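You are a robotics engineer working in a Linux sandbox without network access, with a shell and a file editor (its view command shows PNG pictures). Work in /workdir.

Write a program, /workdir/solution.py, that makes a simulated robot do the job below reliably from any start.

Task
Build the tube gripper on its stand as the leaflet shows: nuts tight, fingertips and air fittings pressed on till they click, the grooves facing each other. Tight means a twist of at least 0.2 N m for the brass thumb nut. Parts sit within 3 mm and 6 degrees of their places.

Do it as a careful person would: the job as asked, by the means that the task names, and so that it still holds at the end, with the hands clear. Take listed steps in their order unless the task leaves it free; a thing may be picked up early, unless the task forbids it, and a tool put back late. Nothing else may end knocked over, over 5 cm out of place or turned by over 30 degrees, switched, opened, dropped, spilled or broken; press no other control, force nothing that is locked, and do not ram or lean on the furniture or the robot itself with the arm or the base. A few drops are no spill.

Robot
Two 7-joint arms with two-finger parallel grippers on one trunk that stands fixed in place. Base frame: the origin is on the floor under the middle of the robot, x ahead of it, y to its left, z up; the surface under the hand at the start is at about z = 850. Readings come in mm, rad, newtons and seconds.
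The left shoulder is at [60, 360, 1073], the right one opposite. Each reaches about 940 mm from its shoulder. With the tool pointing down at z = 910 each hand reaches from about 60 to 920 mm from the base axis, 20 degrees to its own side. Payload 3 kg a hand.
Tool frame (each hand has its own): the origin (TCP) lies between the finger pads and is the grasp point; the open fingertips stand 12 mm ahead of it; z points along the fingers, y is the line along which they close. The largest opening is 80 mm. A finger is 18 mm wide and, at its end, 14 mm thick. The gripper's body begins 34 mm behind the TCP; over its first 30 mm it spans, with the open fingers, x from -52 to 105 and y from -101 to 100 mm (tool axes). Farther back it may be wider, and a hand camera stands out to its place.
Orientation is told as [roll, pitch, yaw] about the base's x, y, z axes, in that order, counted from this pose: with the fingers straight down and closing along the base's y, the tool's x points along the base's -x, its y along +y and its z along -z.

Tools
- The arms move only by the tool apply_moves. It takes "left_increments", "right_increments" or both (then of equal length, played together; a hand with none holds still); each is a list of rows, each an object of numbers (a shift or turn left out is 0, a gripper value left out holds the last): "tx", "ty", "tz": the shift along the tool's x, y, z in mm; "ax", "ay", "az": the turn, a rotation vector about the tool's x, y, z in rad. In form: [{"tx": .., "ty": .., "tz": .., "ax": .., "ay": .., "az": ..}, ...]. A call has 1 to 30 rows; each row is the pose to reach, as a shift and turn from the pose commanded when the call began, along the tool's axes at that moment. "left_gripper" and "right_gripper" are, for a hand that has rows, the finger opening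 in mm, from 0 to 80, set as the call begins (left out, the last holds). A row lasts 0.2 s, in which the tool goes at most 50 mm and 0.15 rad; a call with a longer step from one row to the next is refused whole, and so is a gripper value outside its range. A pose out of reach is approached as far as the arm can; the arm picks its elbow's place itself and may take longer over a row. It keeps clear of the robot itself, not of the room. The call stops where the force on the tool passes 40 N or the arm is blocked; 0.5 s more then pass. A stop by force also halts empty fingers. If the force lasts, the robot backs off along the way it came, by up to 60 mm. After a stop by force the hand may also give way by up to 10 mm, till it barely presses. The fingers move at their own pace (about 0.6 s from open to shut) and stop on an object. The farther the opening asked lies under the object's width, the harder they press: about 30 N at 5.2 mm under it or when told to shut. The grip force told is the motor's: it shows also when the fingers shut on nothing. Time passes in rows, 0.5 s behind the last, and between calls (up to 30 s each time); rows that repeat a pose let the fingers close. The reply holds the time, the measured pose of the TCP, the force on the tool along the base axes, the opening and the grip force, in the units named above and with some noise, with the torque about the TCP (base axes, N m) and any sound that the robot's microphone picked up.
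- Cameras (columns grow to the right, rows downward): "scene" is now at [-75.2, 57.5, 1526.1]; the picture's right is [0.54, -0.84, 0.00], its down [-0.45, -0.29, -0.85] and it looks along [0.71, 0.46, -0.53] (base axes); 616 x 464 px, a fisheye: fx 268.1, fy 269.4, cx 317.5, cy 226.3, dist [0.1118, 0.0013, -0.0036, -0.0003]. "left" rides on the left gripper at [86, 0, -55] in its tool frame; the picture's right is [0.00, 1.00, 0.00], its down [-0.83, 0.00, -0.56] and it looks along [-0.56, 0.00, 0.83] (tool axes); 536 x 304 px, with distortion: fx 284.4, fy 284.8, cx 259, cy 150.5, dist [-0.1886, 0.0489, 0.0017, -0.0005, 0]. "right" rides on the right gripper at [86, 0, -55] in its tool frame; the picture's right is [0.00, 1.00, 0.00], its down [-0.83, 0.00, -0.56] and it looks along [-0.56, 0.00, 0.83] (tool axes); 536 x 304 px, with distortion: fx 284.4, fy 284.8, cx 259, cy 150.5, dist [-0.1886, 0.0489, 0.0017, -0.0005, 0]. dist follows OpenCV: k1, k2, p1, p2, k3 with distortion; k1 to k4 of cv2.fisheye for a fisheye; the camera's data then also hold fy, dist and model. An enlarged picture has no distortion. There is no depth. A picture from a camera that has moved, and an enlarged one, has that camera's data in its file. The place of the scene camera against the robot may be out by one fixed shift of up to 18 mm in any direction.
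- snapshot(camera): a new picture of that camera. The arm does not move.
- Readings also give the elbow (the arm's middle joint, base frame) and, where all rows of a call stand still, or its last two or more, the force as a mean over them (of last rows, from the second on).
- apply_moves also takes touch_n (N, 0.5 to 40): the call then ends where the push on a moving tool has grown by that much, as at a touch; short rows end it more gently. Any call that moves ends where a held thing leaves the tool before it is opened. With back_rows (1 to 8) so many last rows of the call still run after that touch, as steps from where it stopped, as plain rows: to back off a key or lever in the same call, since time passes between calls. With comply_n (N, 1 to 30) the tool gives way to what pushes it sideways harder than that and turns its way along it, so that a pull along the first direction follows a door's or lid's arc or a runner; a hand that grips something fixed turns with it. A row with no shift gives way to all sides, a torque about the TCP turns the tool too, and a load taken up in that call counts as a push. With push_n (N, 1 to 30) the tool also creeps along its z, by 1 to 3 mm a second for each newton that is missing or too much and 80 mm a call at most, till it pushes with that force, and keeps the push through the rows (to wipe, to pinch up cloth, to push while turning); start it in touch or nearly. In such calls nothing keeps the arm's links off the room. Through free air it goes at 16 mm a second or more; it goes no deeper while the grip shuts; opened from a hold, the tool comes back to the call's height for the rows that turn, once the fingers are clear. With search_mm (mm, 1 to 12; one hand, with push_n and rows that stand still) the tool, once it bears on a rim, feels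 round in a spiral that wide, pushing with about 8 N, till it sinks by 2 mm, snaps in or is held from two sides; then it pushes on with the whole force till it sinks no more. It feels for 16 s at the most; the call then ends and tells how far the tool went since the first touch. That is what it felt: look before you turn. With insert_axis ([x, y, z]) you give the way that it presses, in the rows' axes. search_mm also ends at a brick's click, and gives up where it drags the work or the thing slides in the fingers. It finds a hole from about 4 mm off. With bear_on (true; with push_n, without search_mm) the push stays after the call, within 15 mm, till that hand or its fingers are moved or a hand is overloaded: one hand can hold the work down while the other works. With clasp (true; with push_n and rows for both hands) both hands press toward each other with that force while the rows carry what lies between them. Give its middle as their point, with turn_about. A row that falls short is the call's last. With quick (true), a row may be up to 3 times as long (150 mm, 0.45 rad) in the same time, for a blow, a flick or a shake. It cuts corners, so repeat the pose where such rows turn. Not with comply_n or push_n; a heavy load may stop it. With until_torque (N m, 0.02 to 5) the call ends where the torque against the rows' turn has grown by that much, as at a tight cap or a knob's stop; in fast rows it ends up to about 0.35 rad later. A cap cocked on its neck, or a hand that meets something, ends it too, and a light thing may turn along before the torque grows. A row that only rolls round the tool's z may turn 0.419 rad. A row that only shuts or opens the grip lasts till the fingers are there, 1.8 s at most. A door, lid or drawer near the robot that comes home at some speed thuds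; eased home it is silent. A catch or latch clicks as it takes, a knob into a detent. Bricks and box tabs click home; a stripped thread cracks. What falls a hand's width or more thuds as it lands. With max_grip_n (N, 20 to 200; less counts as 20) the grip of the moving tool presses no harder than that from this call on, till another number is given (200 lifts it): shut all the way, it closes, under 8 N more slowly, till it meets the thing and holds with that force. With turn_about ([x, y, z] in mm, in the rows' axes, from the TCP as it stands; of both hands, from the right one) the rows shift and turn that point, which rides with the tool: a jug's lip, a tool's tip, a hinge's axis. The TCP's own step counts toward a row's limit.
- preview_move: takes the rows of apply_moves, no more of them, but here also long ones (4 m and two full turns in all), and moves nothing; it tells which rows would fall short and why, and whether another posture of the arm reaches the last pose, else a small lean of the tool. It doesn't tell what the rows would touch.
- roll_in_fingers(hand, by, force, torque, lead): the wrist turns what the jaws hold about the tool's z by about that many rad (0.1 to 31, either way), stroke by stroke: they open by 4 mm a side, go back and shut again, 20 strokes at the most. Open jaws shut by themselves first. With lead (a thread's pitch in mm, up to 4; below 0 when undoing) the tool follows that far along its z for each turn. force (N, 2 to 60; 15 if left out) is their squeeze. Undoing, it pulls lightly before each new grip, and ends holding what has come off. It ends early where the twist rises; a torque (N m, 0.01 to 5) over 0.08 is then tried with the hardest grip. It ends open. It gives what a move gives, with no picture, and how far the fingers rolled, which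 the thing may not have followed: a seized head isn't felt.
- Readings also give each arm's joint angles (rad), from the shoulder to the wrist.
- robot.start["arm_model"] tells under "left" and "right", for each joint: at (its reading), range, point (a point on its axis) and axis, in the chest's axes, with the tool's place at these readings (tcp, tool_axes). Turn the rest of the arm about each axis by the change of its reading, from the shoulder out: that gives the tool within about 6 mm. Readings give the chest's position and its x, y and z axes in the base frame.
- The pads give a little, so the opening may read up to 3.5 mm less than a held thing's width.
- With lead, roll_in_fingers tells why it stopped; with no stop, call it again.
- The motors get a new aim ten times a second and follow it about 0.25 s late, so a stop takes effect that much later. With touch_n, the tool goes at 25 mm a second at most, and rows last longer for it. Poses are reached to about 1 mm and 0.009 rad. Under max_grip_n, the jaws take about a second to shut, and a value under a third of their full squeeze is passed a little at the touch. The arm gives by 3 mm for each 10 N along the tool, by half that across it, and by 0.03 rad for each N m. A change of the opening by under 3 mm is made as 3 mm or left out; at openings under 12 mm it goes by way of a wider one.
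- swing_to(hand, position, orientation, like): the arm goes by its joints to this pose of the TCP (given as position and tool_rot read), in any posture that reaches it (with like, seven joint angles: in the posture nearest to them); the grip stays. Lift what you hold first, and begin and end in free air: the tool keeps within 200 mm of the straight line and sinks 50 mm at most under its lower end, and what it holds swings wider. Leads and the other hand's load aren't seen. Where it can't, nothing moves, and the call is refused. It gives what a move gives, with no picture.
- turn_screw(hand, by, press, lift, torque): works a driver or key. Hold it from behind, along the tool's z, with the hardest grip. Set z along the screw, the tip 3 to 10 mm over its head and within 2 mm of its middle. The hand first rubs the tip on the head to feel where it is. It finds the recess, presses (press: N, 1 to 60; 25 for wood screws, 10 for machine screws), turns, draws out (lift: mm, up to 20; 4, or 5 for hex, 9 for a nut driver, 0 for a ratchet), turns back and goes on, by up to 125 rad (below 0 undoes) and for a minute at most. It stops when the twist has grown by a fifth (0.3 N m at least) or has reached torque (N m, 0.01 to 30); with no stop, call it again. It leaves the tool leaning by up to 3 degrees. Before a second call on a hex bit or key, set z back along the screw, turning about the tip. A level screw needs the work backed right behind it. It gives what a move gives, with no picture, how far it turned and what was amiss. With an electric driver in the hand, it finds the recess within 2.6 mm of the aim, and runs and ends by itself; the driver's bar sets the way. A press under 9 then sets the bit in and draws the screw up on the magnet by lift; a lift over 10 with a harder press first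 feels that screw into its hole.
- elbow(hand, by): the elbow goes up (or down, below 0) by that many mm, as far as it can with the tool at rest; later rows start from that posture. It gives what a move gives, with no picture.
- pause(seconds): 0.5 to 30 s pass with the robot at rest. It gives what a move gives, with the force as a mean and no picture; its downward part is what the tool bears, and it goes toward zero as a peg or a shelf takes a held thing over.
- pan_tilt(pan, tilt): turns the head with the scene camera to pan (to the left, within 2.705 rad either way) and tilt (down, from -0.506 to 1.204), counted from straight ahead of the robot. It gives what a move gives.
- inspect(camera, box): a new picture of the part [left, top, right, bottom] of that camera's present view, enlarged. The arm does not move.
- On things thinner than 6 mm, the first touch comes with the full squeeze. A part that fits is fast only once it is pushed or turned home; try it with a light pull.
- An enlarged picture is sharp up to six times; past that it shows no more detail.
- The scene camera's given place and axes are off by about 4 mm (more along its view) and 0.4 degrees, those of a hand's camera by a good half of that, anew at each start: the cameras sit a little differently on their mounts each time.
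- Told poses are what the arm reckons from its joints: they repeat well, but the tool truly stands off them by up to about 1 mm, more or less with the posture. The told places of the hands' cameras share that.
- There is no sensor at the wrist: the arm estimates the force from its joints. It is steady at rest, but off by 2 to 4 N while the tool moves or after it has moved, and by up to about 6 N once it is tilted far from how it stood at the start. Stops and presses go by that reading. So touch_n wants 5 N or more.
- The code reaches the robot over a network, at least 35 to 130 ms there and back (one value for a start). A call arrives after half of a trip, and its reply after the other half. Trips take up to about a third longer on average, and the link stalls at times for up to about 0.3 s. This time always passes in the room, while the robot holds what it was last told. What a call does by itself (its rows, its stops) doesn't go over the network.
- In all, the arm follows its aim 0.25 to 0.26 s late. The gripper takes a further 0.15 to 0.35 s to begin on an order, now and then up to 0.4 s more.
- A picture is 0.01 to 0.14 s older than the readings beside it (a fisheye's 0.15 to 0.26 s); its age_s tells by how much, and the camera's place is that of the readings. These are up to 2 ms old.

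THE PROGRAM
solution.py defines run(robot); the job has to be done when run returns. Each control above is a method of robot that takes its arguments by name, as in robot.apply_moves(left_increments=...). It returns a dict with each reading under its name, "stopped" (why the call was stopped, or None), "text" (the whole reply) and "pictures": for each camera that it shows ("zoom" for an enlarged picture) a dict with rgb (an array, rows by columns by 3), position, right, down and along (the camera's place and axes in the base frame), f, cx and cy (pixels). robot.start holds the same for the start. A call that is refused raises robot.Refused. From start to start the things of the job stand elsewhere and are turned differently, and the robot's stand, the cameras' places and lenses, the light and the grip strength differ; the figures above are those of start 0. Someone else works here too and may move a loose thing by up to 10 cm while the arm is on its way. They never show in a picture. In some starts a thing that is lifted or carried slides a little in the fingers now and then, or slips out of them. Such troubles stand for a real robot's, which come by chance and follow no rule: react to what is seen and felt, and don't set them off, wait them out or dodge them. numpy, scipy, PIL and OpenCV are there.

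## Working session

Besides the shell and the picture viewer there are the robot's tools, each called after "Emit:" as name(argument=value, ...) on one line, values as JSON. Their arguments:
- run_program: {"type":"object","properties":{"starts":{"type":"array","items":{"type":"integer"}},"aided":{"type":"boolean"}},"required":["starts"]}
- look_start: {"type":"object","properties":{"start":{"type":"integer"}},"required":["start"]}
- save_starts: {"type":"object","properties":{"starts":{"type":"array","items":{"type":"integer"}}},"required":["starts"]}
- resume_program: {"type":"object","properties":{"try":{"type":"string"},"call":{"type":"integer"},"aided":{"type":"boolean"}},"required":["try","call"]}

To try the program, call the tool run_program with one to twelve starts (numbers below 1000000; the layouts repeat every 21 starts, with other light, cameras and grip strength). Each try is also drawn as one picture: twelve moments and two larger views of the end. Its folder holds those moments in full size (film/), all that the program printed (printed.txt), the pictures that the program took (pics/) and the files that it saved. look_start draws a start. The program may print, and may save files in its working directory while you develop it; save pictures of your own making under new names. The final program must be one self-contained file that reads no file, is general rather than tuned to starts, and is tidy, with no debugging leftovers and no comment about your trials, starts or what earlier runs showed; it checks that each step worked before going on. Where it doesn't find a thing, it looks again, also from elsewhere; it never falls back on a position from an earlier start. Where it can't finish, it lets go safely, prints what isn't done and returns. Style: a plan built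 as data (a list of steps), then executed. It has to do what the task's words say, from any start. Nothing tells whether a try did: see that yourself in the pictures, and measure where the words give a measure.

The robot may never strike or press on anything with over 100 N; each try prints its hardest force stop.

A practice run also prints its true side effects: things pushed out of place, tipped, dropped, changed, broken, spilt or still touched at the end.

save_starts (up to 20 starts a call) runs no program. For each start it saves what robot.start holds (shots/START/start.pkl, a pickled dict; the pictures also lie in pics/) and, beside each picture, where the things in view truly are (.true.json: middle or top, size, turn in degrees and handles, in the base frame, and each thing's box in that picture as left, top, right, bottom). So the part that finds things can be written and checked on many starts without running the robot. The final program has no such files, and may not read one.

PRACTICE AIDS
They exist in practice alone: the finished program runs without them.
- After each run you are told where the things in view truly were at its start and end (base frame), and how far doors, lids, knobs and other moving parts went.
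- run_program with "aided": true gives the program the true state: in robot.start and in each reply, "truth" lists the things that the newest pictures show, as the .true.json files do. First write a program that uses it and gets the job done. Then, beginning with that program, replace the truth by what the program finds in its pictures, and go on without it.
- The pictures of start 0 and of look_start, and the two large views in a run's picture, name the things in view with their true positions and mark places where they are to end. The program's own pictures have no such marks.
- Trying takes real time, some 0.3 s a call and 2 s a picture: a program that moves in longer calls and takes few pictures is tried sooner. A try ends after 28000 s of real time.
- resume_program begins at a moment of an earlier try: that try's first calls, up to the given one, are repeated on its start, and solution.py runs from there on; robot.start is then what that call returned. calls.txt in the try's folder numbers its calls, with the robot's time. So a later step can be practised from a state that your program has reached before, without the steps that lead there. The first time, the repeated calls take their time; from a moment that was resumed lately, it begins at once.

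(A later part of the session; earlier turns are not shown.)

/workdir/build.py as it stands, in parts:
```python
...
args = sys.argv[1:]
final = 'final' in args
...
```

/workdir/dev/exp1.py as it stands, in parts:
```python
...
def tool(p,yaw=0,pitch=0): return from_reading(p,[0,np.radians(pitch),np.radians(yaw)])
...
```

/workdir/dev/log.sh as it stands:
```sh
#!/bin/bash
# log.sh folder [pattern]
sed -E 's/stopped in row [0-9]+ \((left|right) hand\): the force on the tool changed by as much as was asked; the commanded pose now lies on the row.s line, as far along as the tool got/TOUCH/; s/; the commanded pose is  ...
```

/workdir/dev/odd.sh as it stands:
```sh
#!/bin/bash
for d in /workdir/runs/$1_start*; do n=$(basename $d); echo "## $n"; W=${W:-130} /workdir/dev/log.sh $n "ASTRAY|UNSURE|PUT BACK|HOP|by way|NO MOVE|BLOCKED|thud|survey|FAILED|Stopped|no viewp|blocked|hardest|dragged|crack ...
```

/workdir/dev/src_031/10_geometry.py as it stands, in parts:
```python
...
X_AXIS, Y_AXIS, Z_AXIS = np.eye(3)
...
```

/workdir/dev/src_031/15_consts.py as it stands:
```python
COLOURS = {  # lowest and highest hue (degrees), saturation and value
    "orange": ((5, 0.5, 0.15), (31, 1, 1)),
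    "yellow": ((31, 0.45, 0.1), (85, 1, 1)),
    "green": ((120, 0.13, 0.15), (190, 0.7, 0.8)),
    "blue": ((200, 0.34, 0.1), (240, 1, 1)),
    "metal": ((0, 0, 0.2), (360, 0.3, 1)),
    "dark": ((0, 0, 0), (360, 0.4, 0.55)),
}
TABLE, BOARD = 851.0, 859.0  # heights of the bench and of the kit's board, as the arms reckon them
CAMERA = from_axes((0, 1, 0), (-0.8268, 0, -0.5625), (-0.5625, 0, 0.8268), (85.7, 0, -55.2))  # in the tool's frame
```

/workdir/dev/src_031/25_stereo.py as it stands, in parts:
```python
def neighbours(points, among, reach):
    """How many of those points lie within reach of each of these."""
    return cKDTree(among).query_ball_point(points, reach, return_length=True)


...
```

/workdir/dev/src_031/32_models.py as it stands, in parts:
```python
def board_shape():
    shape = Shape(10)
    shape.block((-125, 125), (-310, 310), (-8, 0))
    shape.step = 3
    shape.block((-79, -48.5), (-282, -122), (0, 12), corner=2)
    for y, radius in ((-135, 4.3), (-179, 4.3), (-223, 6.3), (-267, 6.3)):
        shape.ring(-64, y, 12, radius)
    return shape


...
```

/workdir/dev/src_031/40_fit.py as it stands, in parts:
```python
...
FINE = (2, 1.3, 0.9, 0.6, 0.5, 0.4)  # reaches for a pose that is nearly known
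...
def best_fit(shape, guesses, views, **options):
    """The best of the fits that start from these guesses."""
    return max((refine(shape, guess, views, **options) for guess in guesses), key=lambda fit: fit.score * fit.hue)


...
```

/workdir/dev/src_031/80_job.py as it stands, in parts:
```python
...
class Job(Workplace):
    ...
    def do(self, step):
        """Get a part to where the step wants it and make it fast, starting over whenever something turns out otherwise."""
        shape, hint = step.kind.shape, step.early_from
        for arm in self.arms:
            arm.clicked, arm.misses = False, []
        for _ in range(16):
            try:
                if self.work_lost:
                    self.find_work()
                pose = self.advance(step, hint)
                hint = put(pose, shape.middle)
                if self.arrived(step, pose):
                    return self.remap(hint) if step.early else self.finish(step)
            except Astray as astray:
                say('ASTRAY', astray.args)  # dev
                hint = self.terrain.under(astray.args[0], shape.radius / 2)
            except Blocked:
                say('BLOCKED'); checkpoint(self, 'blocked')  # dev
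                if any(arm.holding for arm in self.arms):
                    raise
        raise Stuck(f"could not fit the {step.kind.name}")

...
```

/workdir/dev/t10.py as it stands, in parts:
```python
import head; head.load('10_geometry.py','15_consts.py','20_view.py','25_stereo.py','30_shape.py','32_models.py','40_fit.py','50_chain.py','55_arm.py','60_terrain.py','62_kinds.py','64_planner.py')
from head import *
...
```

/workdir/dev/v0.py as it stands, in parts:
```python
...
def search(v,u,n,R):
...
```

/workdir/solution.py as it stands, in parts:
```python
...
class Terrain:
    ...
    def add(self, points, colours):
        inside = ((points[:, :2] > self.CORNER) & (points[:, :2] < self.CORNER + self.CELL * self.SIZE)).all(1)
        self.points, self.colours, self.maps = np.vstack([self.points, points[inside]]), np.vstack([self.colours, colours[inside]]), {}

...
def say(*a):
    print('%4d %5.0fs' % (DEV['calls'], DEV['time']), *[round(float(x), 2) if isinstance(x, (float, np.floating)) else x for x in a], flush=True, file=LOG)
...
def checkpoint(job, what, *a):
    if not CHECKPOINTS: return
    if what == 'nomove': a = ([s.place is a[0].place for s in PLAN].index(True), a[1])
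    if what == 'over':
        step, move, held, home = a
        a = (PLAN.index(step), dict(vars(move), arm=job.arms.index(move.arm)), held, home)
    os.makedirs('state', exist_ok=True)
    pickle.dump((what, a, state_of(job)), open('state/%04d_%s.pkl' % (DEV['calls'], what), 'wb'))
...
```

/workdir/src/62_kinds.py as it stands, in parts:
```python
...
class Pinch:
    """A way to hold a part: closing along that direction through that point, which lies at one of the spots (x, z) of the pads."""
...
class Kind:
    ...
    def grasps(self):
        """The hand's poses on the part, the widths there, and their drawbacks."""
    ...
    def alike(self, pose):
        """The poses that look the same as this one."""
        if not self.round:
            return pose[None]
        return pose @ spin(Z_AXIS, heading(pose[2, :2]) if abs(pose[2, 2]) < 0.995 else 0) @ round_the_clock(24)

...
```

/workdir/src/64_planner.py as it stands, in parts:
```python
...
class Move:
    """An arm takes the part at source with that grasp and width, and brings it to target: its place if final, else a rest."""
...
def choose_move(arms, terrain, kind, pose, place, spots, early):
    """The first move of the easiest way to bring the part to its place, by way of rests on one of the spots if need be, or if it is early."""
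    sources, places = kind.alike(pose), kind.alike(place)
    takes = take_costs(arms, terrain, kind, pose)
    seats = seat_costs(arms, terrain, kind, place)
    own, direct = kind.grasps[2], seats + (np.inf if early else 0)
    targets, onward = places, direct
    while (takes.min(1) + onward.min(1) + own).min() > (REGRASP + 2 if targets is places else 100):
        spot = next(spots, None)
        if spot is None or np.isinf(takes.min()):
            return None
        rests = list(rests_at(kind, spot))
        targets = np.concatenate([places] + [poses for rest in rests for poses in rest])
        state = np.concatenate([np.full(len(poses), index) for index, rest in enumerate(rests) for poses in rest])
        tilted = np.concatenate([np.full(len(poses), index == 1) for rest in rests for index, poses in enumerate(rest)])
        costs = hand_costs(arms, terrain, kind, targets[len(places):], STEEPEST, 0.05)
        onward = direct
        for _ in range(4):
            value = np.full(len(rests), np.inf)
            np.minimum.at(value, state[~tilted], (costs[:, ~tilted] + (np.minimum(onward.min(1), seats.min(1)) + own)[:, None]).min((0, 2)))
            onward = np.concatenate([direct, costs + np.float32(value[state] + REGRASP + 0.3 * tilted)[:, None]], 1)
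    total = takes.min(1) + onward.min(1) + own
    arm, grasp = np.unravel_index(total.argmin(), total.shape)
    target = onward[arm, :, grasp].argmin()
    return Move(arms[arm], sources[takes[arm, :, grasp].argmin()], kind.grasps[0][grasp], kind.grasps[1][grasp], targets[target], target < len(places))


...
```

```bash
cd /workdir; dev/e.sh <<'EOF'
sub('80_job.py', '''                say('BLOCKED'); checkpoint(self, 'blocked')  # dev
                if any(arm.holding for arm in self.arms):
                    raise
''', '''                say('BLOCKED'); checkpoint(self, 'blocked')  # dev
                continue
''')
EOF
python build.py final; cp solution.py /tmp/final.py; python -m pyflakes /tmp/final.py 2>&1 | head; python - <<'EOF'
import ast,re,collections
s=open('/tmp/final.py').read(); t=ast.parse(s)
names=collections.Counter(re.findall(r'[A-Za-z_][A-Za-z_0-9]*',s))
defs=set()
for n in ast.walk(t):
    if isinstance(n,(ast.FunctionDef,ast.ClassDef)): defs.add(n.name)
    if isinstance(n,ast.Name) and isinstance(n.ctx,ast.Store): defs.add(n.id)
    if isinstance(n,ast.Attribute) and isinstance(n.ctx,ast.Store): defs.add(n.attr)
    if isinstance(n,ast.alias): defs.add((n.asname or n.name).split('.')[0])
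    if isinstance(n,ast.arg): defs.add(n.arg)
print([d for d in defs if names[d]<2])
# unused locals
for f in ast.walk(t):
    if isinstance(f,ast.FunctionDef):
        st={n.id for n in ast.walk(f) if isinstance(n,ast.Name) and isinstance(n.ctx,ast.Store)}|{a.arg for a in f.args.args}
        ld={n.id for n in ast.walk(f) if isinstance(n,ast.Name) and isinstance(n.ctx,ast.Load)}
        u=st-ld-{'_','self'}
        if u: print(f.name,u)
print(len(s.splitlines()), max(map(len,s.splitlines())), [i+1 for i,l in enumerate(s.splitlines()) if len(l)>150])
print([l for l in s.splitlines() if re.search(r'say\(|# dev|show\(|checkpoint|keep\(|open\(|pickle',l)])
EOF
sed -n 1,30p /tmp/final.py; cat src/30_shape.py | sed -n 1,95p; python build.py
```

```text
1841 lines
python3.13: No module named pyflakes
[]
cloud_of {'cost'}
1841 162 [394, 1001, 1104, 1600]
[]
"""Builds the tube gripper on its stand.

The hand cameras map the bench by stereo and find each part by fitting a model of its edges. A planner picks the arm and
the grasp, and puts a part down on the way where it has to be turned or passed on. Lengths are in mm, angles in rad.
"""
from contextlib import suppress
from dataclasses import dataclass, replace
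from functools import cached_property, reduce
from itertools import islice, product

import cv2
import numpy as np
from numpy.lib.stride_tricks import sliding_window_view
from numpy.linalg import inv, norm
from scipy import ndimage
from scipy.linalg import block_diag
from scipy.spatial import ConvexHull, cKDTree
from scipy.spatial.transform import Rotation


# ---------------------------------------------------------------- poses (4 x 4 matrices, mm)

DOWN = np.diag([-1.0, 1.0, -1.0])
X_AXIS, Y_AXIS, Z_AXIS = np.eye(3)


def frame(shift=(0, 0, 0), turn=(0, 0, 0)):
    """The pose with this shift and rotation vector; stacks of either give a stack of poses."""
    shift, turn = np.broadcast_arrays(np.asarray(shift, float), np.asarray(turn, float))
    pose = np.zeros(shift.shape[:-1] + (4, 4))
# ---------------------------------------------------------------- shapes

class Shape:
    """A thing's edges, its colours and the convex solids that it is made of.

    An edge is sampled every step mm, as rows of: point, piece of edge, outward direction of a fillet, radius of a fillet or rod.
    """

    def __init__(self, step):
        self.step, self.edges = step, np.zeros((0, 10))
        self.paints, self.pieces, self.solids = [], [], []

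    def mark(self, points, pieces, outward=(0, 0, 0), radius=0.0):
        rows = np.zeros((len(points), 10))
        rows[:, :3], rows[:, 3:6], rows[:, 6:9], rows[:, 9] = points, pieces, outward, radius
        self.edges = np.vstack([self.edges, rows])

    def line(self, start, end, trim=0.6, outward=(0, 0, 0), radius=0.0):
        way = np.subtract(end, start)
        length = norm(way) - 2 * trim
        count = max(1, round(length / self.step))
        self.mark(start + np.outer(trim + length * (np.arange(count) + 0.5) / count, unit(way)), unit(way) * length / count, outward, radius)

    def ring(self, x, y, z, radius):
        spokes = circle(max(8, round(2 * np.pi * radius / self.step)))
        self.mark(radius * spokes + (x, y, z), np.cross(Z_AXIS, spokes) * 2 * np.pi * radius / len(spokes))

    def rim(self, outline, z, trim=0.6):
        for start, end in zip(outline, outline[1:] + outline[:1]):
            self.line((*start, z), (*end, z), trim)

    def solid(self, corners):
        self.pieces.append(np.array(corners, float))
        self.solids.append(hull(corners))

    def block(self, xs, ys, zs, fillet=0.0, corner=0.0, bottom=False):
        """A box whose upright edges are rounded by corner, and its top and bottom edges by fillet."""
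        middle, half = np.mean([xs, ys, zs], 1), np.ptp([xs, ys, zs], 1) / 2
        for way, a, b in product(np.eye(3), (-1, 1), (-1, 1)):
            outward = a * np.roll(way, 1) + b * np.roll(way, 2)
            radius, trim = (corner, fillet) if way[2] else (fillet, corner)
            if bottom or outward[2] >= 0:
                axis = middle + outward * (half - radius)
                self.line(axis - way * half, axis + way * half, trim + 0.5, unit(outward), radius)
        self.solid(middle + (half - 0.3 * np.array([corner, corner, fillet])) * list(product((-1, 1), repeat=3)))

    def rod(self, x, y, zs, radius, rims=(), colour=None):
        for end in rims:
            self.ring(x, y, zs[end], radius)
        for side in (-1, 1):
            self.line((x, y, zs[0]), (x, y, zs[1]), 0.2, radius=side * radius)
        self.solid(np.vstack([radius * circle(12) + (x, y, z) for z in zs]))
        if colour:
            self.paints.append((colour, radius * circle(12) + (x, y, np.mean(zs))))

    def joined(self, other, pose):
        """This shape with another set on it at that pose."""
        both, turn = Shape(self.step), pose[:3, :3].T
        both.edges, both.paints = self.edges, self.paints
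        both.mark(put(pose, other.edges[:, :3]), other.edges[:, 3:6] @ turn, other.edges[:, 6:9] @ turn, other.edges[:, 9])
        both.pieces, both.solids = self.pieces + [put(pose, piece) for piece in other.pieces], self.solids + other.solids_at(pose)
        return both

    def solids_at(self, pose):
        return [planes @ inv(pose) for planes in self.solids]

    @cached_property
    def corners(self):
        return np.vstack(self.pieces)

    @cached_property
    def points(self):
        """Points all over the boxes round its pieces."""
        return skin([np.column_stack([piece.min(0), piece.max(0)]) for piece in self.pieces], 7)

    @cached_property
    def middle(self):
        return (self.corners.min(0) + self.corners.max(0)) / 2

    @cached_property
    def radius(self):
        return norm(self.corners - self.middle, axis=1).max()

    def outline(self, eye):
        """The edge points as seen from the eye (or from each of a stack), the piece of edge at each, and which of them show."""
        axis, pieces, outward, radius = np.hsplit(self.edges, [3, 6, 9])
        across = np.cross(unit(pieces), eye[..., None, :] - axis)
        near = np.minimum(np.abs(radius) / np.maximum(norm(across, axis=-1, keepdims=True), 1e-6), 1)
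        side = np.sign((across * outward).sum(-1, keepdims=True) + 1e-6 * radius)
        grazed = near * unit(np.cross(across, pieces)) + side * np.sqrt(1 - near ** 2) * unit(across)
        on_fillet = (grazed * outward).sum(-1, keepdims=True) >= 0.707 * norm(outward, axis=1, keepdims=True)
        points = axis + np.abs(radius) * np.where(on_fillet, grazed, outward)
        return points, pieces, ~hidden(points, eye, self.solids)


1956 lines
```

```bash
cd /workdir; grep -n "^# ---" /tmp/final.py; sed -n '394p;1001p;1104p;1600p' /tmp/final.py; cat build.py
```

```text
21:# ---------------------------------------------------------------- poses (4 x 4 matrices, mm)
108:# ---------------------------------------------------------------- pictures
227:# ---------------------------------------------------------------- shapes
442:# ---------------------------------------------------------------- finding a shape's pose in pictures
577:# ---------------------------------------------------------------- arm kinematics
640:# ---------------------------------------------------------------- one arm with its hand and camera
763:# ---------------------------------------------------------------- what is in the hand's way
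889:# ---------------------------------------------------------------- the kinds of part
1016:# ---------------------------------------------------------------- choosing hands, grasps and ways
1167:# ---------------------------------------------------------------- getting about and looking
1443:# ---------------------------------------------------------------- handling the parts
    shape.paints.append(("orange", np.array([(4, 10, 11), (4, -10, 11), (9.6, 0, 11), (-9.6, 8, 11), (-9.6, -8, 11), (4, 0, 22), (-3, 7, 0), (-3, -7, 0)])))
NUT = Kind("thumb nut", nut_shape(), "yellow", (8, 19), [Pinch((0, 0, 12), Y_AXIS, 25.2), Pinch((0, 0, 9), Y_AXIS, 25.2, 1), Pinch((0, 0, 8), Z_AXIS, 16, 2)],
    return Move(arms[arm], sources[takes[arm, :, grasp].argmin()], kind.grasps[0][grasp], kind.grasps[1][grasp], targets[target], target < len(places))
        fit, other = (best_fit(shape, guesses, views, slack=(0.6, 1, 0.8, 0.02, 0.035, 0.02), axes=tool[:3, :3], reaches=FINE[1:]) for guesses in (firm, slipped))
"""python build.py [final] [extra.py | 'NAME = value' ...] -> solution.py"""
import glob, sys
args = sys.argv[1:]
final = 'final' in args
text = ''
for f in sorted(glob.glob('/workdir/src/*.py')):
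    body = open(f).read().strip('\n') + '\n'
    if final: body = ''.join(l for l in body.splitlines(True) if not l.rstrip().endswith('# dev'))
    text += ('' if not text else '\n' if body.startswith('COLOURS') else '\n\n') + body
if not final:
    text += '\n\n' + open('/workdir/dev/hooks.py').read()
    for a in args: text += '\n' + (open(a).read() if a.endswith('.py') else a) + '\n'
open('/workdir/solution.py', 'w').write(text)
compile(text, 'solution.py', 'exec'); print(len(text.splitlines()), 'lines')
```

```bash
cd /workdir; dev/e.sh <<'EOF'
sub('32_models.py', '''    shape.paints.append(("orange", np.array([(4, 10, 11), (4, -10, 11), (9.6, 0, 11), (-9.6, 8, 11), (-9.6, -8, 11), (4, 0, 22), (-3, 7, 0), (-3, -7, 0)])))
''', '''    faces = (4, 10, 11), (4, -10, 11), (9.6, 0, 11), (-9.6, 8, 11), (-9.6, -8, 11), (4, 0, 22), (-3, 7, 0), (-3, -7, 0)
    shape.paints.append(("orange", np.array(faces)))
''')
sub('32_models.py', 'def board_shape():', '# ---------------------------------------------------------------- the kit\'s things, each in its own frame with z up as built\n\ndef board_shape():')
sub('15_consts.py', 'COLOURS = {', '# ---------------------------------------------------------------- colours, heights and the hand\'s camera\n\nCOLOURS = {')
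sub('25_stereo.py', 'def neighbours(', '# ---------------------------------------------------------------- depth from several pictures\n\ndef neighbours(')
sub('62_kinds.py', '''(8, 19), [Pinch((0, 0, 12), Y_AXIS, 25.2), Pinch''', '''(8, 19),
           [Pinch((0, 0, 12), Y_AXIS, 25.2), Pinch''')
sub('64_planner.py', '''    return Move(arms[arm], sources[takes[arm, :, grasp].argmin()], kind.grasps[0][grasp], kind.grasps[1][grasp], targets[target], target < len(places))
''', '''    return Move(arms[arm], sources[takes[arm, :, grasp].argmin()], grasps[grasp], widths[grasp], targets[target], target < len(places))
''')
sub('64_planner.py', '''    sources, places = kind.alike(pose), kind.alike(place)
''', '''    grasps, widths, own = kind.grasps
    sources, places = kind.alike(pose), kind.alike(place)
''')
sub('64_planner.py', '''    own, direct = kind.grasps[2], seats + (np.inf if early else 0)
''', '''    direct = seats + (np.inf if early else 0)
''')
sub('80_job.py', '''        fit, other = (best_fit(shape, guesses, views, slack=(0.6, 1, 0.8, 0.02, 0.035, 0.02), axes=tool[:3, :3], reaches=FINE[1:]) for guesses in (firm, slipped))
''', '''        options = dict(slack=(0.6, 1, 0.8, 0.02, 0.035, 0.02), axes=tool[:3, :3], reaches=FINE[1:])
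        fit, other = (best_fit(shape, guesses, views, **options) for guesses in (firm, slipped))
''')
EOF
python build.py
```

```text
1967 lines
```

Emit:
run_program(starts=[77,78,79,81,82,84,85,90,91,94])

```text
start 77: the program ran to its end; ended at 1733 s after 1065 calls; force stops 0; side effects: none; picture: runs/037_start77/film.png
truly, at the start (base frame, mm): service stand middle [624.0, 158.0, 873.0], turned -89.0 degrees; gripper body middle [731.0, 416.0, 891.0], turned -88.0 degrees; gripper finger middle [472.0, 336.0, 877.0], turned -96.0 degrees; jaw sensor middle [527.0, 175.0, 879.0], turned 156.0 degrees; gripper finger middle [557.0, 410.0, 885.0], turned -55.0 degrees; jaw sensor middle [527.0, -54.0, 879.0], turned -128.0 degrees; grooved fingertip middle [763.0, 2.0, 860.0], turned 62.0 degrees; brass thumb nut middle [710.0, 260.0, 866.0], turned -98.0 degrees; air fitting middle [521.0, 30.0, 865.0], turned 57.0 degrees; grooved fingertip middle [728.0, -52.0, 869.0], turned -176.0 degrees; brass thumb nut middle [696.0, -126.0, 866.0], turned 9.0 degrees; air fitting middle [596.0, -140.0, 865.0], turned 130.0 degrees; gripper kit board middle [616.0, 158.0, 860.0], turned -89.0 degrees; blank tube middle [521.0, 626.0, 905.0], turned -90.0 degrees
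truly, at the end (base frame, mm): service stand middle [625.0, 158.0, 873.0], turned -90.0 degrees; gripper body middle [621.0, 159.0, 908.0], turned -90.0 degrees; gripper finger middle [637.0, 198.0, 949.0], turned 91.0 degrees; jaw sensor middle [594.0, 212.0, 900.0], turned -151.0 degrees; gripper finger middle [637.0, 120.0, 949.0], turned -89.0 degrees; jaw sensor middle [595.0, 104.0, 900.0], turned -75.0 degrees; grooved fingertip middle [637.0, 172.0, 975.0], turned 91.0 degrees; brass thumb nut middle [636.0, 217.0, 939.0], turned -161.0 degrees; air fitting middle [595.0, 140.0, 898.0], turned -147.0 degrees; grooved fingertip middle [637.0, 145.0, 975.0], turned -89.0 degrees; brass thumb nut middle [637.0, 101.0, 939.0], turned -1.0 degrees; air fitting middle [595.0, 176.0, 898.0], turned 73.0 degrees; blank tube middle [521.0, 626.0, 905.0], turned -90.0 degrees; cream tube rack middle [535.0, 690.0, 881.0], turned -90.0 degrees; lab beaker middle [680.0, 640.0, 897.0], turned -70.0 degrees
The gripper is built.

start 78: the program ran to its end; ended at 1847 s after 1116 calls; force stops 0; side effects: none; picture: runs/037_start78/film.png
truly, at the start (base frame, mm): service stand middle [618.0, 160.0, 873.0], turned -90.0 degrees; gripper body middle [684.0, 463.0, 891.0], turned 51.0 degrees; gripper finger middle [424.0, 378.0, 859.0], turned 144.0 degrees; jaw sensor middle [537.0, -130.0, 879.0], turned -8.0 degrees; gripper finger middle [453.0, 246.0, 877.0], turned -147.0 degrees; jaw sensor middle [464.0, 32.0, 871.0], turned -7.0 degrees; grooved fingertip middle [720.0, 34.0, 869.0], turned -47.0 degrees; brass thumb nut middle [756.0, 202.0, 858.0], turned -4.0 degrees; air fitting middle [523.0, 54.0, 865.0], turned -7.0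 degrees; grooved fingertip middle [761.0, -74.0, 861.0], turned -150.0 degrees; brass thumb nut middle [661.0, -39.0, 866.0], turned -149.0 degrees; air fitting middle [526.0, 150.0, 865.0], turned -61.0 degrees; gripper kit board middle [610.0, 160.0, 860.0], turned -90.0 degrees; gripper leaflet middle [900.0, 249.0, 983.0], turned -95.0 degrees
truly, at the end (base frame, mm): service stand middle [618.0, 160.0, 873.0], turned -90.0 degrees; gripper body middle [613.0, 160.0, 908.0], turned -90.0 degrees; gripper finger middle [630.0, 200.0, 949.0], turned 90.0 degrees; jaw sensor middle [587.0, 214.0, 900.0], turned 47.0 degrees; gripper finger middle [630.0, 122.0, 949.0], turned -91.0 degrees; jaw sensor middle [587.0, 106.0, 900.0], turned 38.0 degrees; grooved fingertip middle [630.0, 174.0, 975.0], turned 89.0 degrees; brass thumb nut middle [629.0, 218.0, 939.0], turned -61.0 degrees; air fitting middle [587.0, 142.0, 898.0], turned 165.0 degrees; grooved fingertip middle [630.0, 147.0, 975.0], turned -90.0 degrees; brass thumb nut middle [629.0, 102.0, 939.0], turned -61.0 degrees; air fitting middle [587.0, 178.0, 898.0], turned 161.0 degrees; sample tube middle [521.0, 678.0, 905.0], turned -90.0 degrees; cream tube rack middle [535.0, 690.0, 881.0], turned -90.0 degrees; lab beaker middle [680.0, 640.0, 897.0], turned -70.0 degrees
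The gripper is built.

start 79: the program ran to its end; ended at 1388 s after 886 calls; force stops 0; side effects: none; picture: runs/037_start79/film.png
truly, at the start (base frame, mm): service stand middle [677.0, 97.0, 873.0], turned -89.0 degrees; gripper body middle [712.0, 421.0, 890.0], turned -177.0 degrees; gripper finger middle [586.0, 392.0, 885.0], turned -8.0 degrees; jaw sensor middle [568.0, 178.0, 879.0], turned 38.0 degrees; gripper finger middle [549.0, 322.0, 885.0], turned -162.0 degrees; jaw sensor middle [515.0, -62.0, 871.0], turned -38.0 degrees; grooved fingertip middle [754.0, -106.0, 869.0], turned 96.0 degrees; brass thumb nut middle [668.0, -60.0, 866.0], turned -72.0 degrees; air fitting middle [571.0, 64.0, 865.0], turned 46.0 degrees; grooved fingertip middle [787.0, 136.0, 869.0], turned 30.0 degrees; brass thumb nut middle [813.0, -101.0, 858.0], turned 48.0 degrees; air fitting middle [550.0, 13.0, 865.0], turned 18.0 degrees; gripper kit board middle [669.0, 96.0, 860.0], turned -89.0 degrees; blank tube middle [571.0, 576.0, 905.0], turned -90.0 degrees; gripper leaflet middle [939.0, 154.0, 983.0], turned -92.0 degrees; lab beaker middle [730.0, 590.0, 897.0], turned -70.0 degrees
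truly, at the end (base frame, mm): service stand middle [677.0, 96.0, 873.0], turned -89.0 degrees; gripper body middle [673.0, 97.0, 908.0], turned -89.0 degrees; gripper finger middle [690.0, 58.0, 949.0], turned -88.0 degrees; jaw sensor middle [646.0, 150.0, 900.0], turned 55.0 degrees; gripper finger middle [689.0, 136.0, 949.0], turned 92.0 degrees; jaw sensor middle [649.0, 42.0, 900.0], turned -73.0 degrees; grooved fingertip middle [690.0, 83.0, 975.0], turned -89.0 degrees; brass thumb nut middle [691.0, 39.0, 939.0], turned -106.0 degrees; air fitting middle [647.0, 114.0, 898.0], turned 175.0 degrees; grooved fingertip middle [690.0, 111.0, 975.0], turned 91.0 degrees; brass thumb nut middle [688.0, 155.0, 939.0], turned 121.0 degrees; air fitting middle [648.0, 78.0, 898.0], turned -140.0 degrees; blank tube middle [571.0, 576.0, 905.0], turned -90.0 degrees; cream tube rack middle [585.0, 640.0, 881.0], turned -90.0 degrees
The gripper is built.

start 81: the program ran to its end; ended at 2137 s after 1313 calls; force stops 0; side effects: none; picture: runs/037_start81/film.png
truly, at the start (base frame, mm): service stand middle [652.0, 188.0, 873.0], turned -90.0 degrees; gripper body middle [707.0, 436.0, 891.0], turned -123.0 degrees; gripper finger middle [557.0, 463.0, 885.0], turned -5.0 degrees; jaw sensor middle [610.0, -88.0, 879.0], turned -114.0 degrees; gripper finger middle [541.0, 155.0, 885.0], turned 127.0 degrees; jaw sensor middle [565.0, 85.0, 879.0], turned 155.0 degrees; grooved fingertip middle [643.0, -6.0, 869.0], turned -92.0 degrees; brass thumb nut middle [742.0, 177.0, 866.0], turned -174.0 degrees; air fitting middle [508.0, 5.0, 857.0], turned 161.0 degrees; grooved fingertip middle [800.0, 216.0, 861.0], turned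 69.0 degrees; brass thumb nut middle [777.0, -2.0, 861.0], turned -53.0 degrees; air fitting middle [553.0, 288.0, 865.0], turned 8.0 degrees; gripper kit board middle [644.0, 188.0, 860.0], turned -90.0 degrees
truly, at the end (base frame, mm): service stand middle [652.0, 187.0, 873.0], turned -90.0 degrees; gripper body middle [648.0, 188.0, 908.0], turned -90.0 degrees; gripper finger middle [664.0, 227.0, 949.0], turned 91.0 degrees; jaw sensor middle [622.0, 242.0, 900.0], turned -27.0 degrees; gripper finger middle [664.0, 148.0, 949.0], turned -90.0 degrees; jaw sensor middle [622.0, 134.0, 900.0], turned 147.0 degrees; grooved fingertip middle [665.0, 201.0, 975.0], turned 90.0 degrees; brass thumb nut middle [664.0, 246.0, 939.0], turned -63.0 degrees; air fitting middle [622.0, 170.0, 898.0], turned -6.0 degrees; grooved fingertip middle [664.0, 174.0, 975.0], turned -91.0 degrees; brass thumb nut middle [664.0, 130.0, 939.0], turned 25.0 degrees; air fitting middle [622.0, 206.0, 898.0], turned 43.0 degrees; blank tube middle [571.0, 626.0, 905.0], turned -90.0 degrees; sample tube middle [571.0, 678.0, 905.0], turned -90.0 degrees; cream tube rack middle [585.0, 690.0, 881.0], turned -90.0 degrees
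The gripper is built.

start 82: the program ran to its end; ended at 1653 s after 1010 calls; force stops 0; side effects: none; picture: runs/037_start82/film.png
truly, at the start (base frame, mm): service stand middle [618.0, 160.0, 873.0], turned -90.0 degrees; gripper body middle [608.0, 357.0, 891.0], turned 65.0 degrees; gripper finger middle [638.0, 532.0, 877.0], turned 21.0 degrees; jaw sensor middle [577.0, -198.0, 871.0], turned 51.0 degrees; gripper finger middle [508.0, 87.0, 885.0], turned -103.0 degrees; jaw sensor middle [584.0, -18.0, 879.0], turned 78.0 degrees; grooved fingertip middle [766.0, 167.0, 861.0], turned 105.0 degrees; brass thumb nut middle [760.0, -9.0, 858.0], turned -34.0 degrees; air fitting middle [512.0, -100.0, 865.0], turned 27.0 degrees; grooved fingertip middle [690.0, -100.0, 869.0], turned 25.0 degrees; brass thumb nut middle [777.0, -101.0, 858.0], turned 25.0 degrees; air fitting middle [534.0, 220.0, 865.0], turned -57.0 degrees; gripper kit board middle [610.0, 160.0, 860.0], turned -90.0 degrees
truly, at the end (base frame, mm): service stand middle [619.0, 161.0, 873.0], turned -90.0 degrees; gripper body middle [615.0, 160.0, 908.0], turned -90.0 degrees; gripper finger middle [631.0, 199.0, 949.0], turned 92.0 degrees; jaw sensor middle [590.0, 214.0, 900.0], turned 103.0 degrees; gripper finger middle [631.0, 122.0, 949.0], turned -92.0 degrees; jaw sensor middle [590.0, 106.0, 900.0], turned 129.0 degrees; grooved fingertip middle [632.0, 174.0, 975.0], turned 90.0 degrees; brass thumb nut middle [631.0, 102.0, 939.0], turned -33.0 degrees; air fitting middle [589.0, 178.0, 898.0], turned -168.0 degrees; grooved fingertip middle [632.0, 147.0, 975.0], turned -91.0 degrees; brass thumb nut middle [631.0, 218.0, 939.0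], turned -2.0 degrees; air fitting middle [589.0, 142.0, 898.0], turned -172.0 degrees; blank tube middle [521.0, 626.0, 905.0], turned -90.0 degrees; sample tube middle [521.0, 678.0, 905.0], turned -90.0 degrees; cream tube rack middle [535.0, 690.0, 881.0], turned -90.0 degrees; lab beaker middle [680.0, 640.0, 897.0], turned -70.0 degrees
The gripper is built.

start 84: the program ran to its end; ended at 1622 s after 1009 calls; force stops 0; side effects: none; picture: runs/037_start84/film.png
truly, at the start (base frame, mm): service stand middle [782.0, 154.0, 873.0], turned -89.0 degrees; gripper body middle [840.0, 390.0, 891.0], turned -22.0 degrees; gripper finger middle [609.0, 423.0, 877.0], turned 99.0 degrees; jaw sensor middle [739.0, -145.0, 879.0], turned -31.0 degrees; gripper finger middle [660.0, 144.0, 885.0], turned 121.0 degrees; jaw sensor middle [619.0, -85.0, 871.0], turned -56.0 degrees; grooved fingertip middle [785.0, -53.0, 869.0], turned -79.0 degrees; brass thumb nut middle [798.0, -124.0, 866.0], turned 55.0 degrees; air fitting middle [683.0, 88.0, 865.0], turned 68.0 degrees; grooved fingertip middle [761.0, 18.0, 869.0], turned -174.0 degrees; brass thumb nut middle [879.0, 154.0, 866.0], turned 101.0 degrees; air fitting middle [850.0, -146.0, 865.0], turned -94.0 degrees; gripper kit board middle [774.0, 154.0, 860.0], turned -89.0 degrees
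truly, at the end (base frame, mm): service stand middle [782.0, 154.0, 873.0], turned -89.0 degrees; gripper body middle [778.0, 153.0, 908.0], turned -89.0 degrees; gripper finger middle [794.0, 114.0, 949.0], turned -90.0 degrees; jaw sensor middle [752.0, 99.0, 900.0], turned -67.0 degrees; gripper finger middle [793.0, 192.0, 949.0], turned 92.0 degrees; jaw sensor middle [751.0, 207.0, 900.0], turned -10.0 degrees; grooved fingertip middle [794.0, 167.0, 975.0], turned 90.0 degrees; brass thumb nut middle [793.0, 211.0, 939.0], turned 39.0 degrees; air fitting middle [751.0, 171.0, 898.0], turned -152.0 degrees; grooved fingertip middle [794.0, 140.0, 975.0], turned -89.0 degrees; brass thumb nut middle [794.0, 95.0, 939.0], turned 38.0 degrees; air fitting middle [752.0, 135.0, 898.0], turned 157.0 degrees; blank tube middle [671.0, 626.0, 905.0], turned -90.0 degrees; sample tube middle [671.0, 678.0, 905.0], turned -90.0 degrees
The gripper is built.

start 85: the program ran to its end; ended at 1672 s after 1064 calls; force stops 0; side effects: none; picture: runs/037_start85/film.png
truly, at the start (base frame, mm): service stand middle [664.0, 109.0, 873.0], turned -91.0 degrees; gripper body middle [738.0, 354.0, 891.0], turned -148.0 degrees; gripper finger middle [588.0, 243.0, 885.0], turned 40.0 degrees; jaw sensor middle [551.0, -133.0, 879.0], turned -109.0 degrees; gripper finger middle [493.0, 350.0, 859.0], turned 111.0 degrees; jaw sensor middle [538.0, 69.0, 879.0], turned -136.0 degrees; grooved fingertip middle [757.0, 89.0, 869.0], turned 102.0 degrees; brass thumb nut middle [640.0, -73.0, 866.0], turned -81.0 degrees; air fitting middle [595.0, -250.0, 857.0], turned 160.0 degrees; grooved fingertip middle [774.0, -1.0, 869.0], turned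 106.0 degrees; brass thumb nut middle [836.0, -67.0, 858.0], turned 110.0 degrees; air fitting middle [566.0, -186.0, 865.0], turned 48.0 degrees; gripper kit board middle [656.0, 109.0, 860.0], turned -91.0 degrees
truly, at the end (base frame, mm): service stand middle [664.0, 109.0, 873.0], turned -91.0 degrees; gripper body middle [660.0, 109.0, 908.0], turned -90.0 degrees; gripper finger middle [676.0, 148.0, 949.0], turned 91.0 degrees; jaw sensor middle [634.0, 54.0, 900.0], turned -36.0 degrees; gripper finger middle [676.0, 69.0, 949.0], turned -91.0 degrees; jaw sensor middle [635.0, 163.0, 900.0], turned -78.0 degrees; grooved fingertip middle [676.0, 95.0, 975.0], turned -90.0 degrees; brass thumb nut middle [675.0, 50.0, 939.0], turned -80.0 degrees; air fitting middle [634.0, 91.0, 898.0], turned 166.0 degrees; grooved fingertip middle [677.0, 122.0, 975.0], turned 90.0 degrees; brass thumb nut middle [676.0, 166.0, 939.0], turned 55.0 degrees; air fitting middle [634.0, 127.0, 898.0], turned 178.0 degrees; blank tube middle [571.0, 576.0, 905.0], turned -90.0 degrees; sample tube middle [571.0, 628.0, 905.0], turned -90.0 degrees; glass test tube middle [597.0, 627.0, 905.0], turned -90.0 degrees; cream tube rack middle [585.0, 640.0, 881.0], turned -90.0 degrees
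The gripper is built.

start 90: the program ran to its end; ended at 1642 s after 989 calls; force stops 0; side effects: none; picture: runs/037_start90/film.png
truly, at the start (base frame, mm): service stand middle [668.0, -40.0, 873.0], turned -90.0 degrees; gripper body middle [729.0, 152.0, 891.0], turned -70.0 degrees; gripper finger middle [513.0, 227.0, 877.0], turned 77.0 degrees; jaw sensor middle [553.0, -1.0, 879.0], turned 167.0 degrees; gripper finger middle [600.0, 332.0, 877.0], turned 33.0 degrees; jaw sensor middle [593.0, -348.0, 879.0], turned 40.0 degrees; grooved fingertip middle [816.0, -73.0, 861.0], turned 108.0 degrees; brass thumb nut middle [831.0, -290.0, 858.0], turned 116.0 degrees; air fitting middle [510.0, 139.0, 857.0], turned 6.0 degrees; grooved fingertip middle [771.0, 13.0, 869.0], turned 99.0 degrees; brass thumb nut middle [679.0, -281.0, 866.0], turned 83.0 degrees; air fitting middle [565.0, -154.0, 865.0], turned 92.0 degrees; gripper kit board middle [660.0, -40.0, 860.0], turned -90.0 degrees; blank tube middle [571.0, 426.0, 905.0], turned -90.0 degrees; sample tube middle [571.0, 478.0, 905.0], turned -90.0 degrees; glass test tube middle [597.0, 477.0, 905.0], turned -90.0 degrees
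truly, at the end (base frame, mm): service stand middle [668.0, -40.0, 873.0], turned -90.0 degrees; gripper body middle [664.0, -40.0, 908.0], turned -90.0 degrees; gripper finger middle [680.0, -78.0, 949.0], turned -89.0 degrees; jaw sensor middle [638.0, 15.0, 900.0], turned -148.0 degrees; gripper finger middle [680.0, 0.0, 949.0], turned 92.0 degrees; jaw sensor middle [639.0, -94.0, 900.0], turned 34.0 degrees; grooved fingertip middle [681.0, -26.0, 975.0], turned 91.0 degrees; brass thumb nut middle [680.0, 19.0, 939.0], turned 144.0 degrees; air fitting middle [638.0, -58.0, 898.0], turned -148.0 degrees; grooved fingertip middle [680.0, -53.0, 975.0], turned -90.0 degrees; brass thumb nut middle [681.0, -97.0, 939.0], turned 78.0 degrees; air fitting middle [638.0, -22.0, 898.0], turned 177.0 degrees; sample tube middle [571.0, 478.0, 905.0], turned -90.0 degrees; blank tube middle [571.0, 426.0, 905.0], turned -90.0 degrees; glass test tube middle [597.0, 477.0, 905.0], turned -90.0 degrees; cream tube rack middle [585.0, 490.0, 881.0], turned -90.0 degrees
The gripper is built.

start 91: the program ran to its end; ended at 1988 s after 1246 calls; force stops 1, the hardest at 40 N; side effects: none; picture: runs/037_start91/film.png
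truly, at the start (base frame, mm): service stand middle [718.0, 60.0, 873.0], turned -90.0 degrees; gripper body middle [793.0, 365.0, 891.0], turned -79.0 degrees; gripper finger middle [552.0, 175.0, 859.0], turned 86.0 degrees; jaw sensor middle [689.0, -184.0, 879.0], turned -14.0 degrees; gripper finger middle [582.0, 334.0, 886.0], turned 29.0 degrees; jaw sensor middle [643.0, -313.0, 871.0], turned -155.0 degrees; grooved fingertip middle [823.0, -177.0, 869.0], turned 25.0 degrees; brass thumb nut middle [817.0, 90.0, 866.0], turned 1.0 degrees; air fitting middle [632.0, 147.0, 865.0], turned -20.0 degrees; grooved fingertip middle [799.0, -93.0, 869.0], turned 85.0 degrees; brass thumb nut middle [832.0, -25.0, 866.0], turned -50.0 degrees; air fitting middle [705.0, -236.0, 865.0], turned 45.0 degrees; gripper kit board middle [710.0, 60.0, 860.0], turned -90.0 degrees; blank tube middle [621.0, 526.0, 905.0], turned -90.0 degrees; gripper leaflet middle [975.0, 108.0, 983.0], turned -93.0 degrees; lab beaker middle [780.0, 540.0, 897.0], turned -70.0 degrees
truly, at the end (base frame, mm): service stand middle [718.0, 60.0, 873.0], turned -90.0 degrees; gripper body middle [714.0, 60.0, 908.0], turned -90.0 degrees; gripper finger middle [730.0, 20.0, 949.0], turned -89.0 degrees; jaw sensor middle [688.0, 114.0, 900.0], turned -29.0 degrees; gripper finger middle [730.0, 99.0, 949.0], turned 92.0 degrees; jaw sensor middle [689.0, 6.0, 900.0], turned -117.0 degrees; grooved fingertip middle [731.0, 73.0, 975.0], turned 91.0 degrees; brass thumb nut middle [731.0, 2.0, 939.0], turned -17.0 degrees; air fitting middle [688.0, 77.0, 898.0], turned 169.0 degrees; grooved fingertip middle [730.0, 46.0, 975.0], turned -90.0 degrees; brass thumb nut middle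 [730.0, 118.0, 939.0], turned 121.0 degrees; air fitting middle [689.0, 41.0, 898.0], turned -173.0 degrees; blank tube middle [621.0, 526.0, 905.0], turned -90.0 degrees; cream tube rack middle [635.0, 590.0, 881.0], turned -90.0 degrees
The gripper is built.

start 94: the program ran to its end; ended at 1652 s after 1047 calls; force stops 0; side effects: none; picture: runs/037_start94/film.png
truly, at the start (base frame, mm): service stand middle [618.0, 210.0, 873.0], turned -90.0 degrees; gripper body middle [694.0, 405.0, 891.0], turned -170.0 degrees; gripper finger middle [490.0, 511.0, 885.0], turned 120.0 degrees; jaw sensor middle [509.0, 266.0, 879.0], turned -46.0 degrees; gripper finger middle [508.0, 210.0, 885.0], turned -160.0 degrees; jaw sensor middle [470.0, -11.0, 871.0], turned -21.0 degrees; grooved fingertip middle [782.0, -77.0, 861.0], turned -26.0 degrees; brass thumb nut middle [635.0, -14.0, 866.0], turned 47.0 degrees; air fitting middle [549.0, -85.0, 865.0], turned -160.0 degrees; grooved fingertip middle [603.0, 40.0, 869.0], turned -44.0 degrees; brass thumb nut middle [704.0, -43.0, 866.0], turned -19.0 degrees; air fitting middle [605.0, -92.0, 865.0], turned 50.0 degrees; gripper kit board middle [610.0, 210.0, 860.0], turned -90.0 degrees
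truly, at the end (base frame, mm): service stand middle [618.0, 210.0, 873.0], turned -90.0 degrees; gripper body middle [615.0, 209.0, 908.0], turned -90.0 degrees; gripper finger middle [630.0, 248.0, 949.0], turned 91.0 degrees; jaw sensor middle [589.0, 263.0, 900.0], turned 35.0 degrees; gripper finger middle [631.0, 170.0, 949.0], turned -91.0 degrees; jaw sensor middle [589.0, 155.0, 900.0], turned 18.0 degrees; grooved fingertip middle [631.0, 222.0, 975.0], turned 90.0 degrees; brass thumb nut middle [631.0, 151.0, 939.0], turned 29.0 degrees; air fitting middle [589.0, 191.0, 898.0], turned -146.0 degrees; grooved fingertip middle [631.0, 196.0, 975.0], turned -90.0 degrees; brass thumb nut middle [631.0, 267.0, 939.0], turned -62.0 degrees; air fitting middle [589.0, 227.0, 898.0], turned -153.0 degrees; blank tube middle [521.0, 676.0, 905.0], turned -90.0 degrees; sample tube middle [521.0, 728.0, 905.0], turned -90.0 degrees; cream tube rack middle [535.0, 740.0, 881.0], turned -90.0 degrees
The gripper is built.
```

```bash
cd /workdir; N=9 W=130 dev/odd.sh 037 | grep -v "examine\|pregrasp" | head -70; grep -n -i "force" runs/037_start91/log.txt | cut -c1-220 | head
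```

```text
## 037_start77
 189 274s NO MOVE
 193 292s dragged [-58.4 -24.19 0. ] None
 888 1426s ASTRAY (array([527.8 , -67.76, 928.01]),)
 902 1449s NO MOVE
 909 1467s dragged [-10.58 -25.55 0. ] None
## 037_start78
 196 303s ASTRAY (array([473.05, 259.08, 925.04]),)
 222 359s ASTRAY (array([461.71, 237.14, 863.77]),)
 253 422s NO MOVE
 256 433s dragged [-28.12 -28.12 0. ] TOUCH
 268 448s NO MOVE
 272 464s dragged [-15.22 -36.74 0. ] None
## 037_start79
## 037_start81
 614 933s survey [642.81 186.65 858.99] -0.29 99231
 907 1408s NO MOVE
 913 1426s dragged [-27.66 0. 0. ] None
 965 1512s ASTRAY (array([429.12, 9.96, 910.6 ]),)
## 037_start82
 481 773s ASTRAY (array([406.26, 0.42, 859.14]),)
## 037_start84
 157 229s ASTRAY (array([794.41, 298.98, 931.73]),)
 467 741s ASTRAY (array([565.25, 0.53, 859.04]),)
## 037_start85
## 037_start90
 485 796s ASTRAY (array([831.02, -290.92, 859.12]),)
## 037_start91
 298 509s HOP stopped in row 2 (right hand): the force on the tool passed its limit at 40 N (the readings are from after the stop)
 298 509s by way of home
 333 577s NO MOVE
 431 683s survey [707.38 60.4 858.99] 0.06 124692
## 037_start94
 744 1142s ASTRAY (array([397.83, -79.85, 858.03]),)
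56: 270   427s lower stopped in row 14 (left hand): the force on the tool changed by as much as was asked; the commanded pose now lies on the row's line, as far along as the tool got [-0.08  0.63  1.53] [-0.6, 0.7, 0.4]
65: 298   509s HOP stopped in row 2 (right hand): the force on the tool passed its limit at 40 N (the readings are from after the stop); the commanded pose is now the measured one [-158.94 -204.26  -41.23] [ 0.34 -0.2   
106: 545   908s lower stopped in row 9 (right hand): the force on the tool changed by as much as was asked; the commanded pose now lies on the row's line, as far along as the tool got [-0.06  0.5   5.25] [1.4, 0.2, -0.7]
131: 739  1204s lower stopped in row 9 (left hand): the force on the tool changed by as much as was asked; the commanded pose now lies on the row's line, as far along as the tool got [0.39 0.14 6.16] [2.3, 0.3, -0.3]
151: 903  1439s lower stopped in row 8 (right hand): the force on the tool changed by as much as was asked; the commanded pose now lies on the row's line, as far along as the tool got [-0.41 -0.92  6.5 ] [0.4, 0.2, -2.2]
152: 911  1452s touch right stopped in row 6 (right hand): the force on the tool changed by as much as was asked; the commanded pose now lies on the row's line, as far along as the tool got [0.57 0.21 0.89] slant 11.46 h
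175: 977  1557s lower stopped in row 8 (left hand): the force on the tool changed by as much as was asked; the commanded pose now lies on the row's line, as far along as the tool got [0.46 0.71 5.28] [1.9, 1.2, -1.9]
176: 984  1566s touch left stopped in row 7 (left hand): the force on the tool changed by as much as was asked; the commanded pose now lies on the row's line, as far along as the tool got [-0.06  0.08  0.53] slant 0.0 he
198:1046  1664s lower stopped in row 9 (right hand): the force on the tool changed by as much as was asked; the commanded pose now lies on the row's line, as far along as the tool got [ 0.02 -0.04  0.76] [2.4, -0.7, 0.7]
199:1056  1683s touch right stopped in row 8 (right hand): the force on the tool changed by as much as was asked; the commanded pose now lies on the row's line, as far along as the tool got [ 0.34 -0.35 -1.89] slant 11.4
```

```bash
cd /workdir; W=330 dev/log.sh 037_start91 | awk '$1>=275 && $1<=450' | cut -c1-330 | head -32; ls runs/037_start91/state | head -12; sed -n 284,302p runs/037_start91/calls.txt | tr '\n' ';'
```

```text
 286 464s examine right finger 0.26 score -50 at [688.5 -171.9 870.3] up [-0. 0.94 0.34] low 853.1 UNSURE
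 286 464s likely finger [(0.38, [726.0, -410.0]), (0.37, [1071.0, -211.0]), (0.35, [1061.0, -240.0]), (0.34, [1090.0, -385.0])]
 297 492s examine right finger 0.25 score -41 at [755. -385.8 879.1] up [0.02 0.2 -0.98] low 851.5 UNSURE
 297 492s likely finger [(0.37, [1071.0, -211.0]), (0.35, [1061.0, -240.0]), (0.34, [1090.0, -385.0]), (0.32, [1005.0, -446.0])]
 298 509s HOP stopped in row 2 (right hand): the force on the tool passed its limit at 40 N (the readings are from after the stop) [-158.94 -204.26 -41.23] [0.34 -0.2 1.52] [-0.46 0.54 0.37 1.49 -0.11 1.18 -1.91] [0.1 0.93 0.02 0.8 0.04 1.07 -0.16]
 298 509s by way of home
 302 517s swung right [-0.2 -0.58 -0.07 2.3 -0.04 1.42 -0.25]
 313 529s examine right finger 0.41 score 2 at [1082.7 -181.7 853.1] up [-0.54 -0.49 -0.68] low 844.1 UNSURE
 313 529s likely finger [(0.42, [1076.0, -376.0]), (0.32, [1005.0, -446.0]), (0.32, [605.0, 342.0]), (0.31, [1062.0, -213.0])]
 323 554s examine right finger 0.36 score -16 at [1082.2 -355.3 855.9] up [0.1 0.99 0.04] low 843.6 UNSURE
 323 554s likely finger [(0.44, [1082.0, -283.0]), (0.32, [605.0, 342.0]), (0.26, [912.0, 299.0]), (0.26, [893.0, 19.0])]
 333 577s examine right finger 0.64 score 69 at [1052. -278.1 860.2] up [-0. 0.8 -0.6] low 840.7
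 333 577s NO MOVE
 431 683s survey [707.38 60.4 858.99] 0.06 124692
 431 683s likely finger [(0.28, [1061.0, -245.0]), (0.28, [584.0, 336.0]), (0.26, [925.0, 621.0]), (0.26, [734.0, 21.0])]
 442 703s examine right finger 0.47 score 17 at [1058.6 -261. 873.9] up [0.13 0.76 -0.64] low 850.4 UNSURE
 442 703s likely finger [(0.46, [1078.0, -271.0]), (0.44, [1083.0, -285.0]), (0.31, [1076.0, -199.0]), (0.28, [584.0, 336.0])]
 442 703s no viewpoints [1076.16 -198.55 862.79]
 442 703s likely finger [(0.46, [1078.0, -271.0]), (0.44, [1083.0, -285.0]), (0.31, [1076.0, -199.0]), (0.28, [584.0, 336.0])]
 447 733s swung right [-0.19 -0.58 -0.08 2.3 -0.04 1.42 -0.25]
0106_step.pkl
0140_step.pkl
0159_step.pkl
0176_step.pkl
0205_over.pkl
0209_step.pkl
0269_over.pkl
0273_step.pkl
0333_nomove.pkl
0508_over.pkl
0512_step.pkl
0544_over.pkl
284 458.2 s inspect;285 463.6 s apply_moves;286 463.6 s inspect;287 483.8 s apply_moves;288 484.5 s apply_moves;289 484.6 s inspect;290 484.6 s inspect;291 485.6 s apply_moves;292 485.7 s inspect;293 486.7 s apply_moves;294 486.7 s inspect;295 491.1 s apply_moves;296 492.1 s apply_moves;297 492.2 s inspect;298 508.7 s apply_moves;299 509.7 s apply_moves;300 514.2 s apply_moves;301 515.7 s swing_to;302 516.8 s pause;
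```

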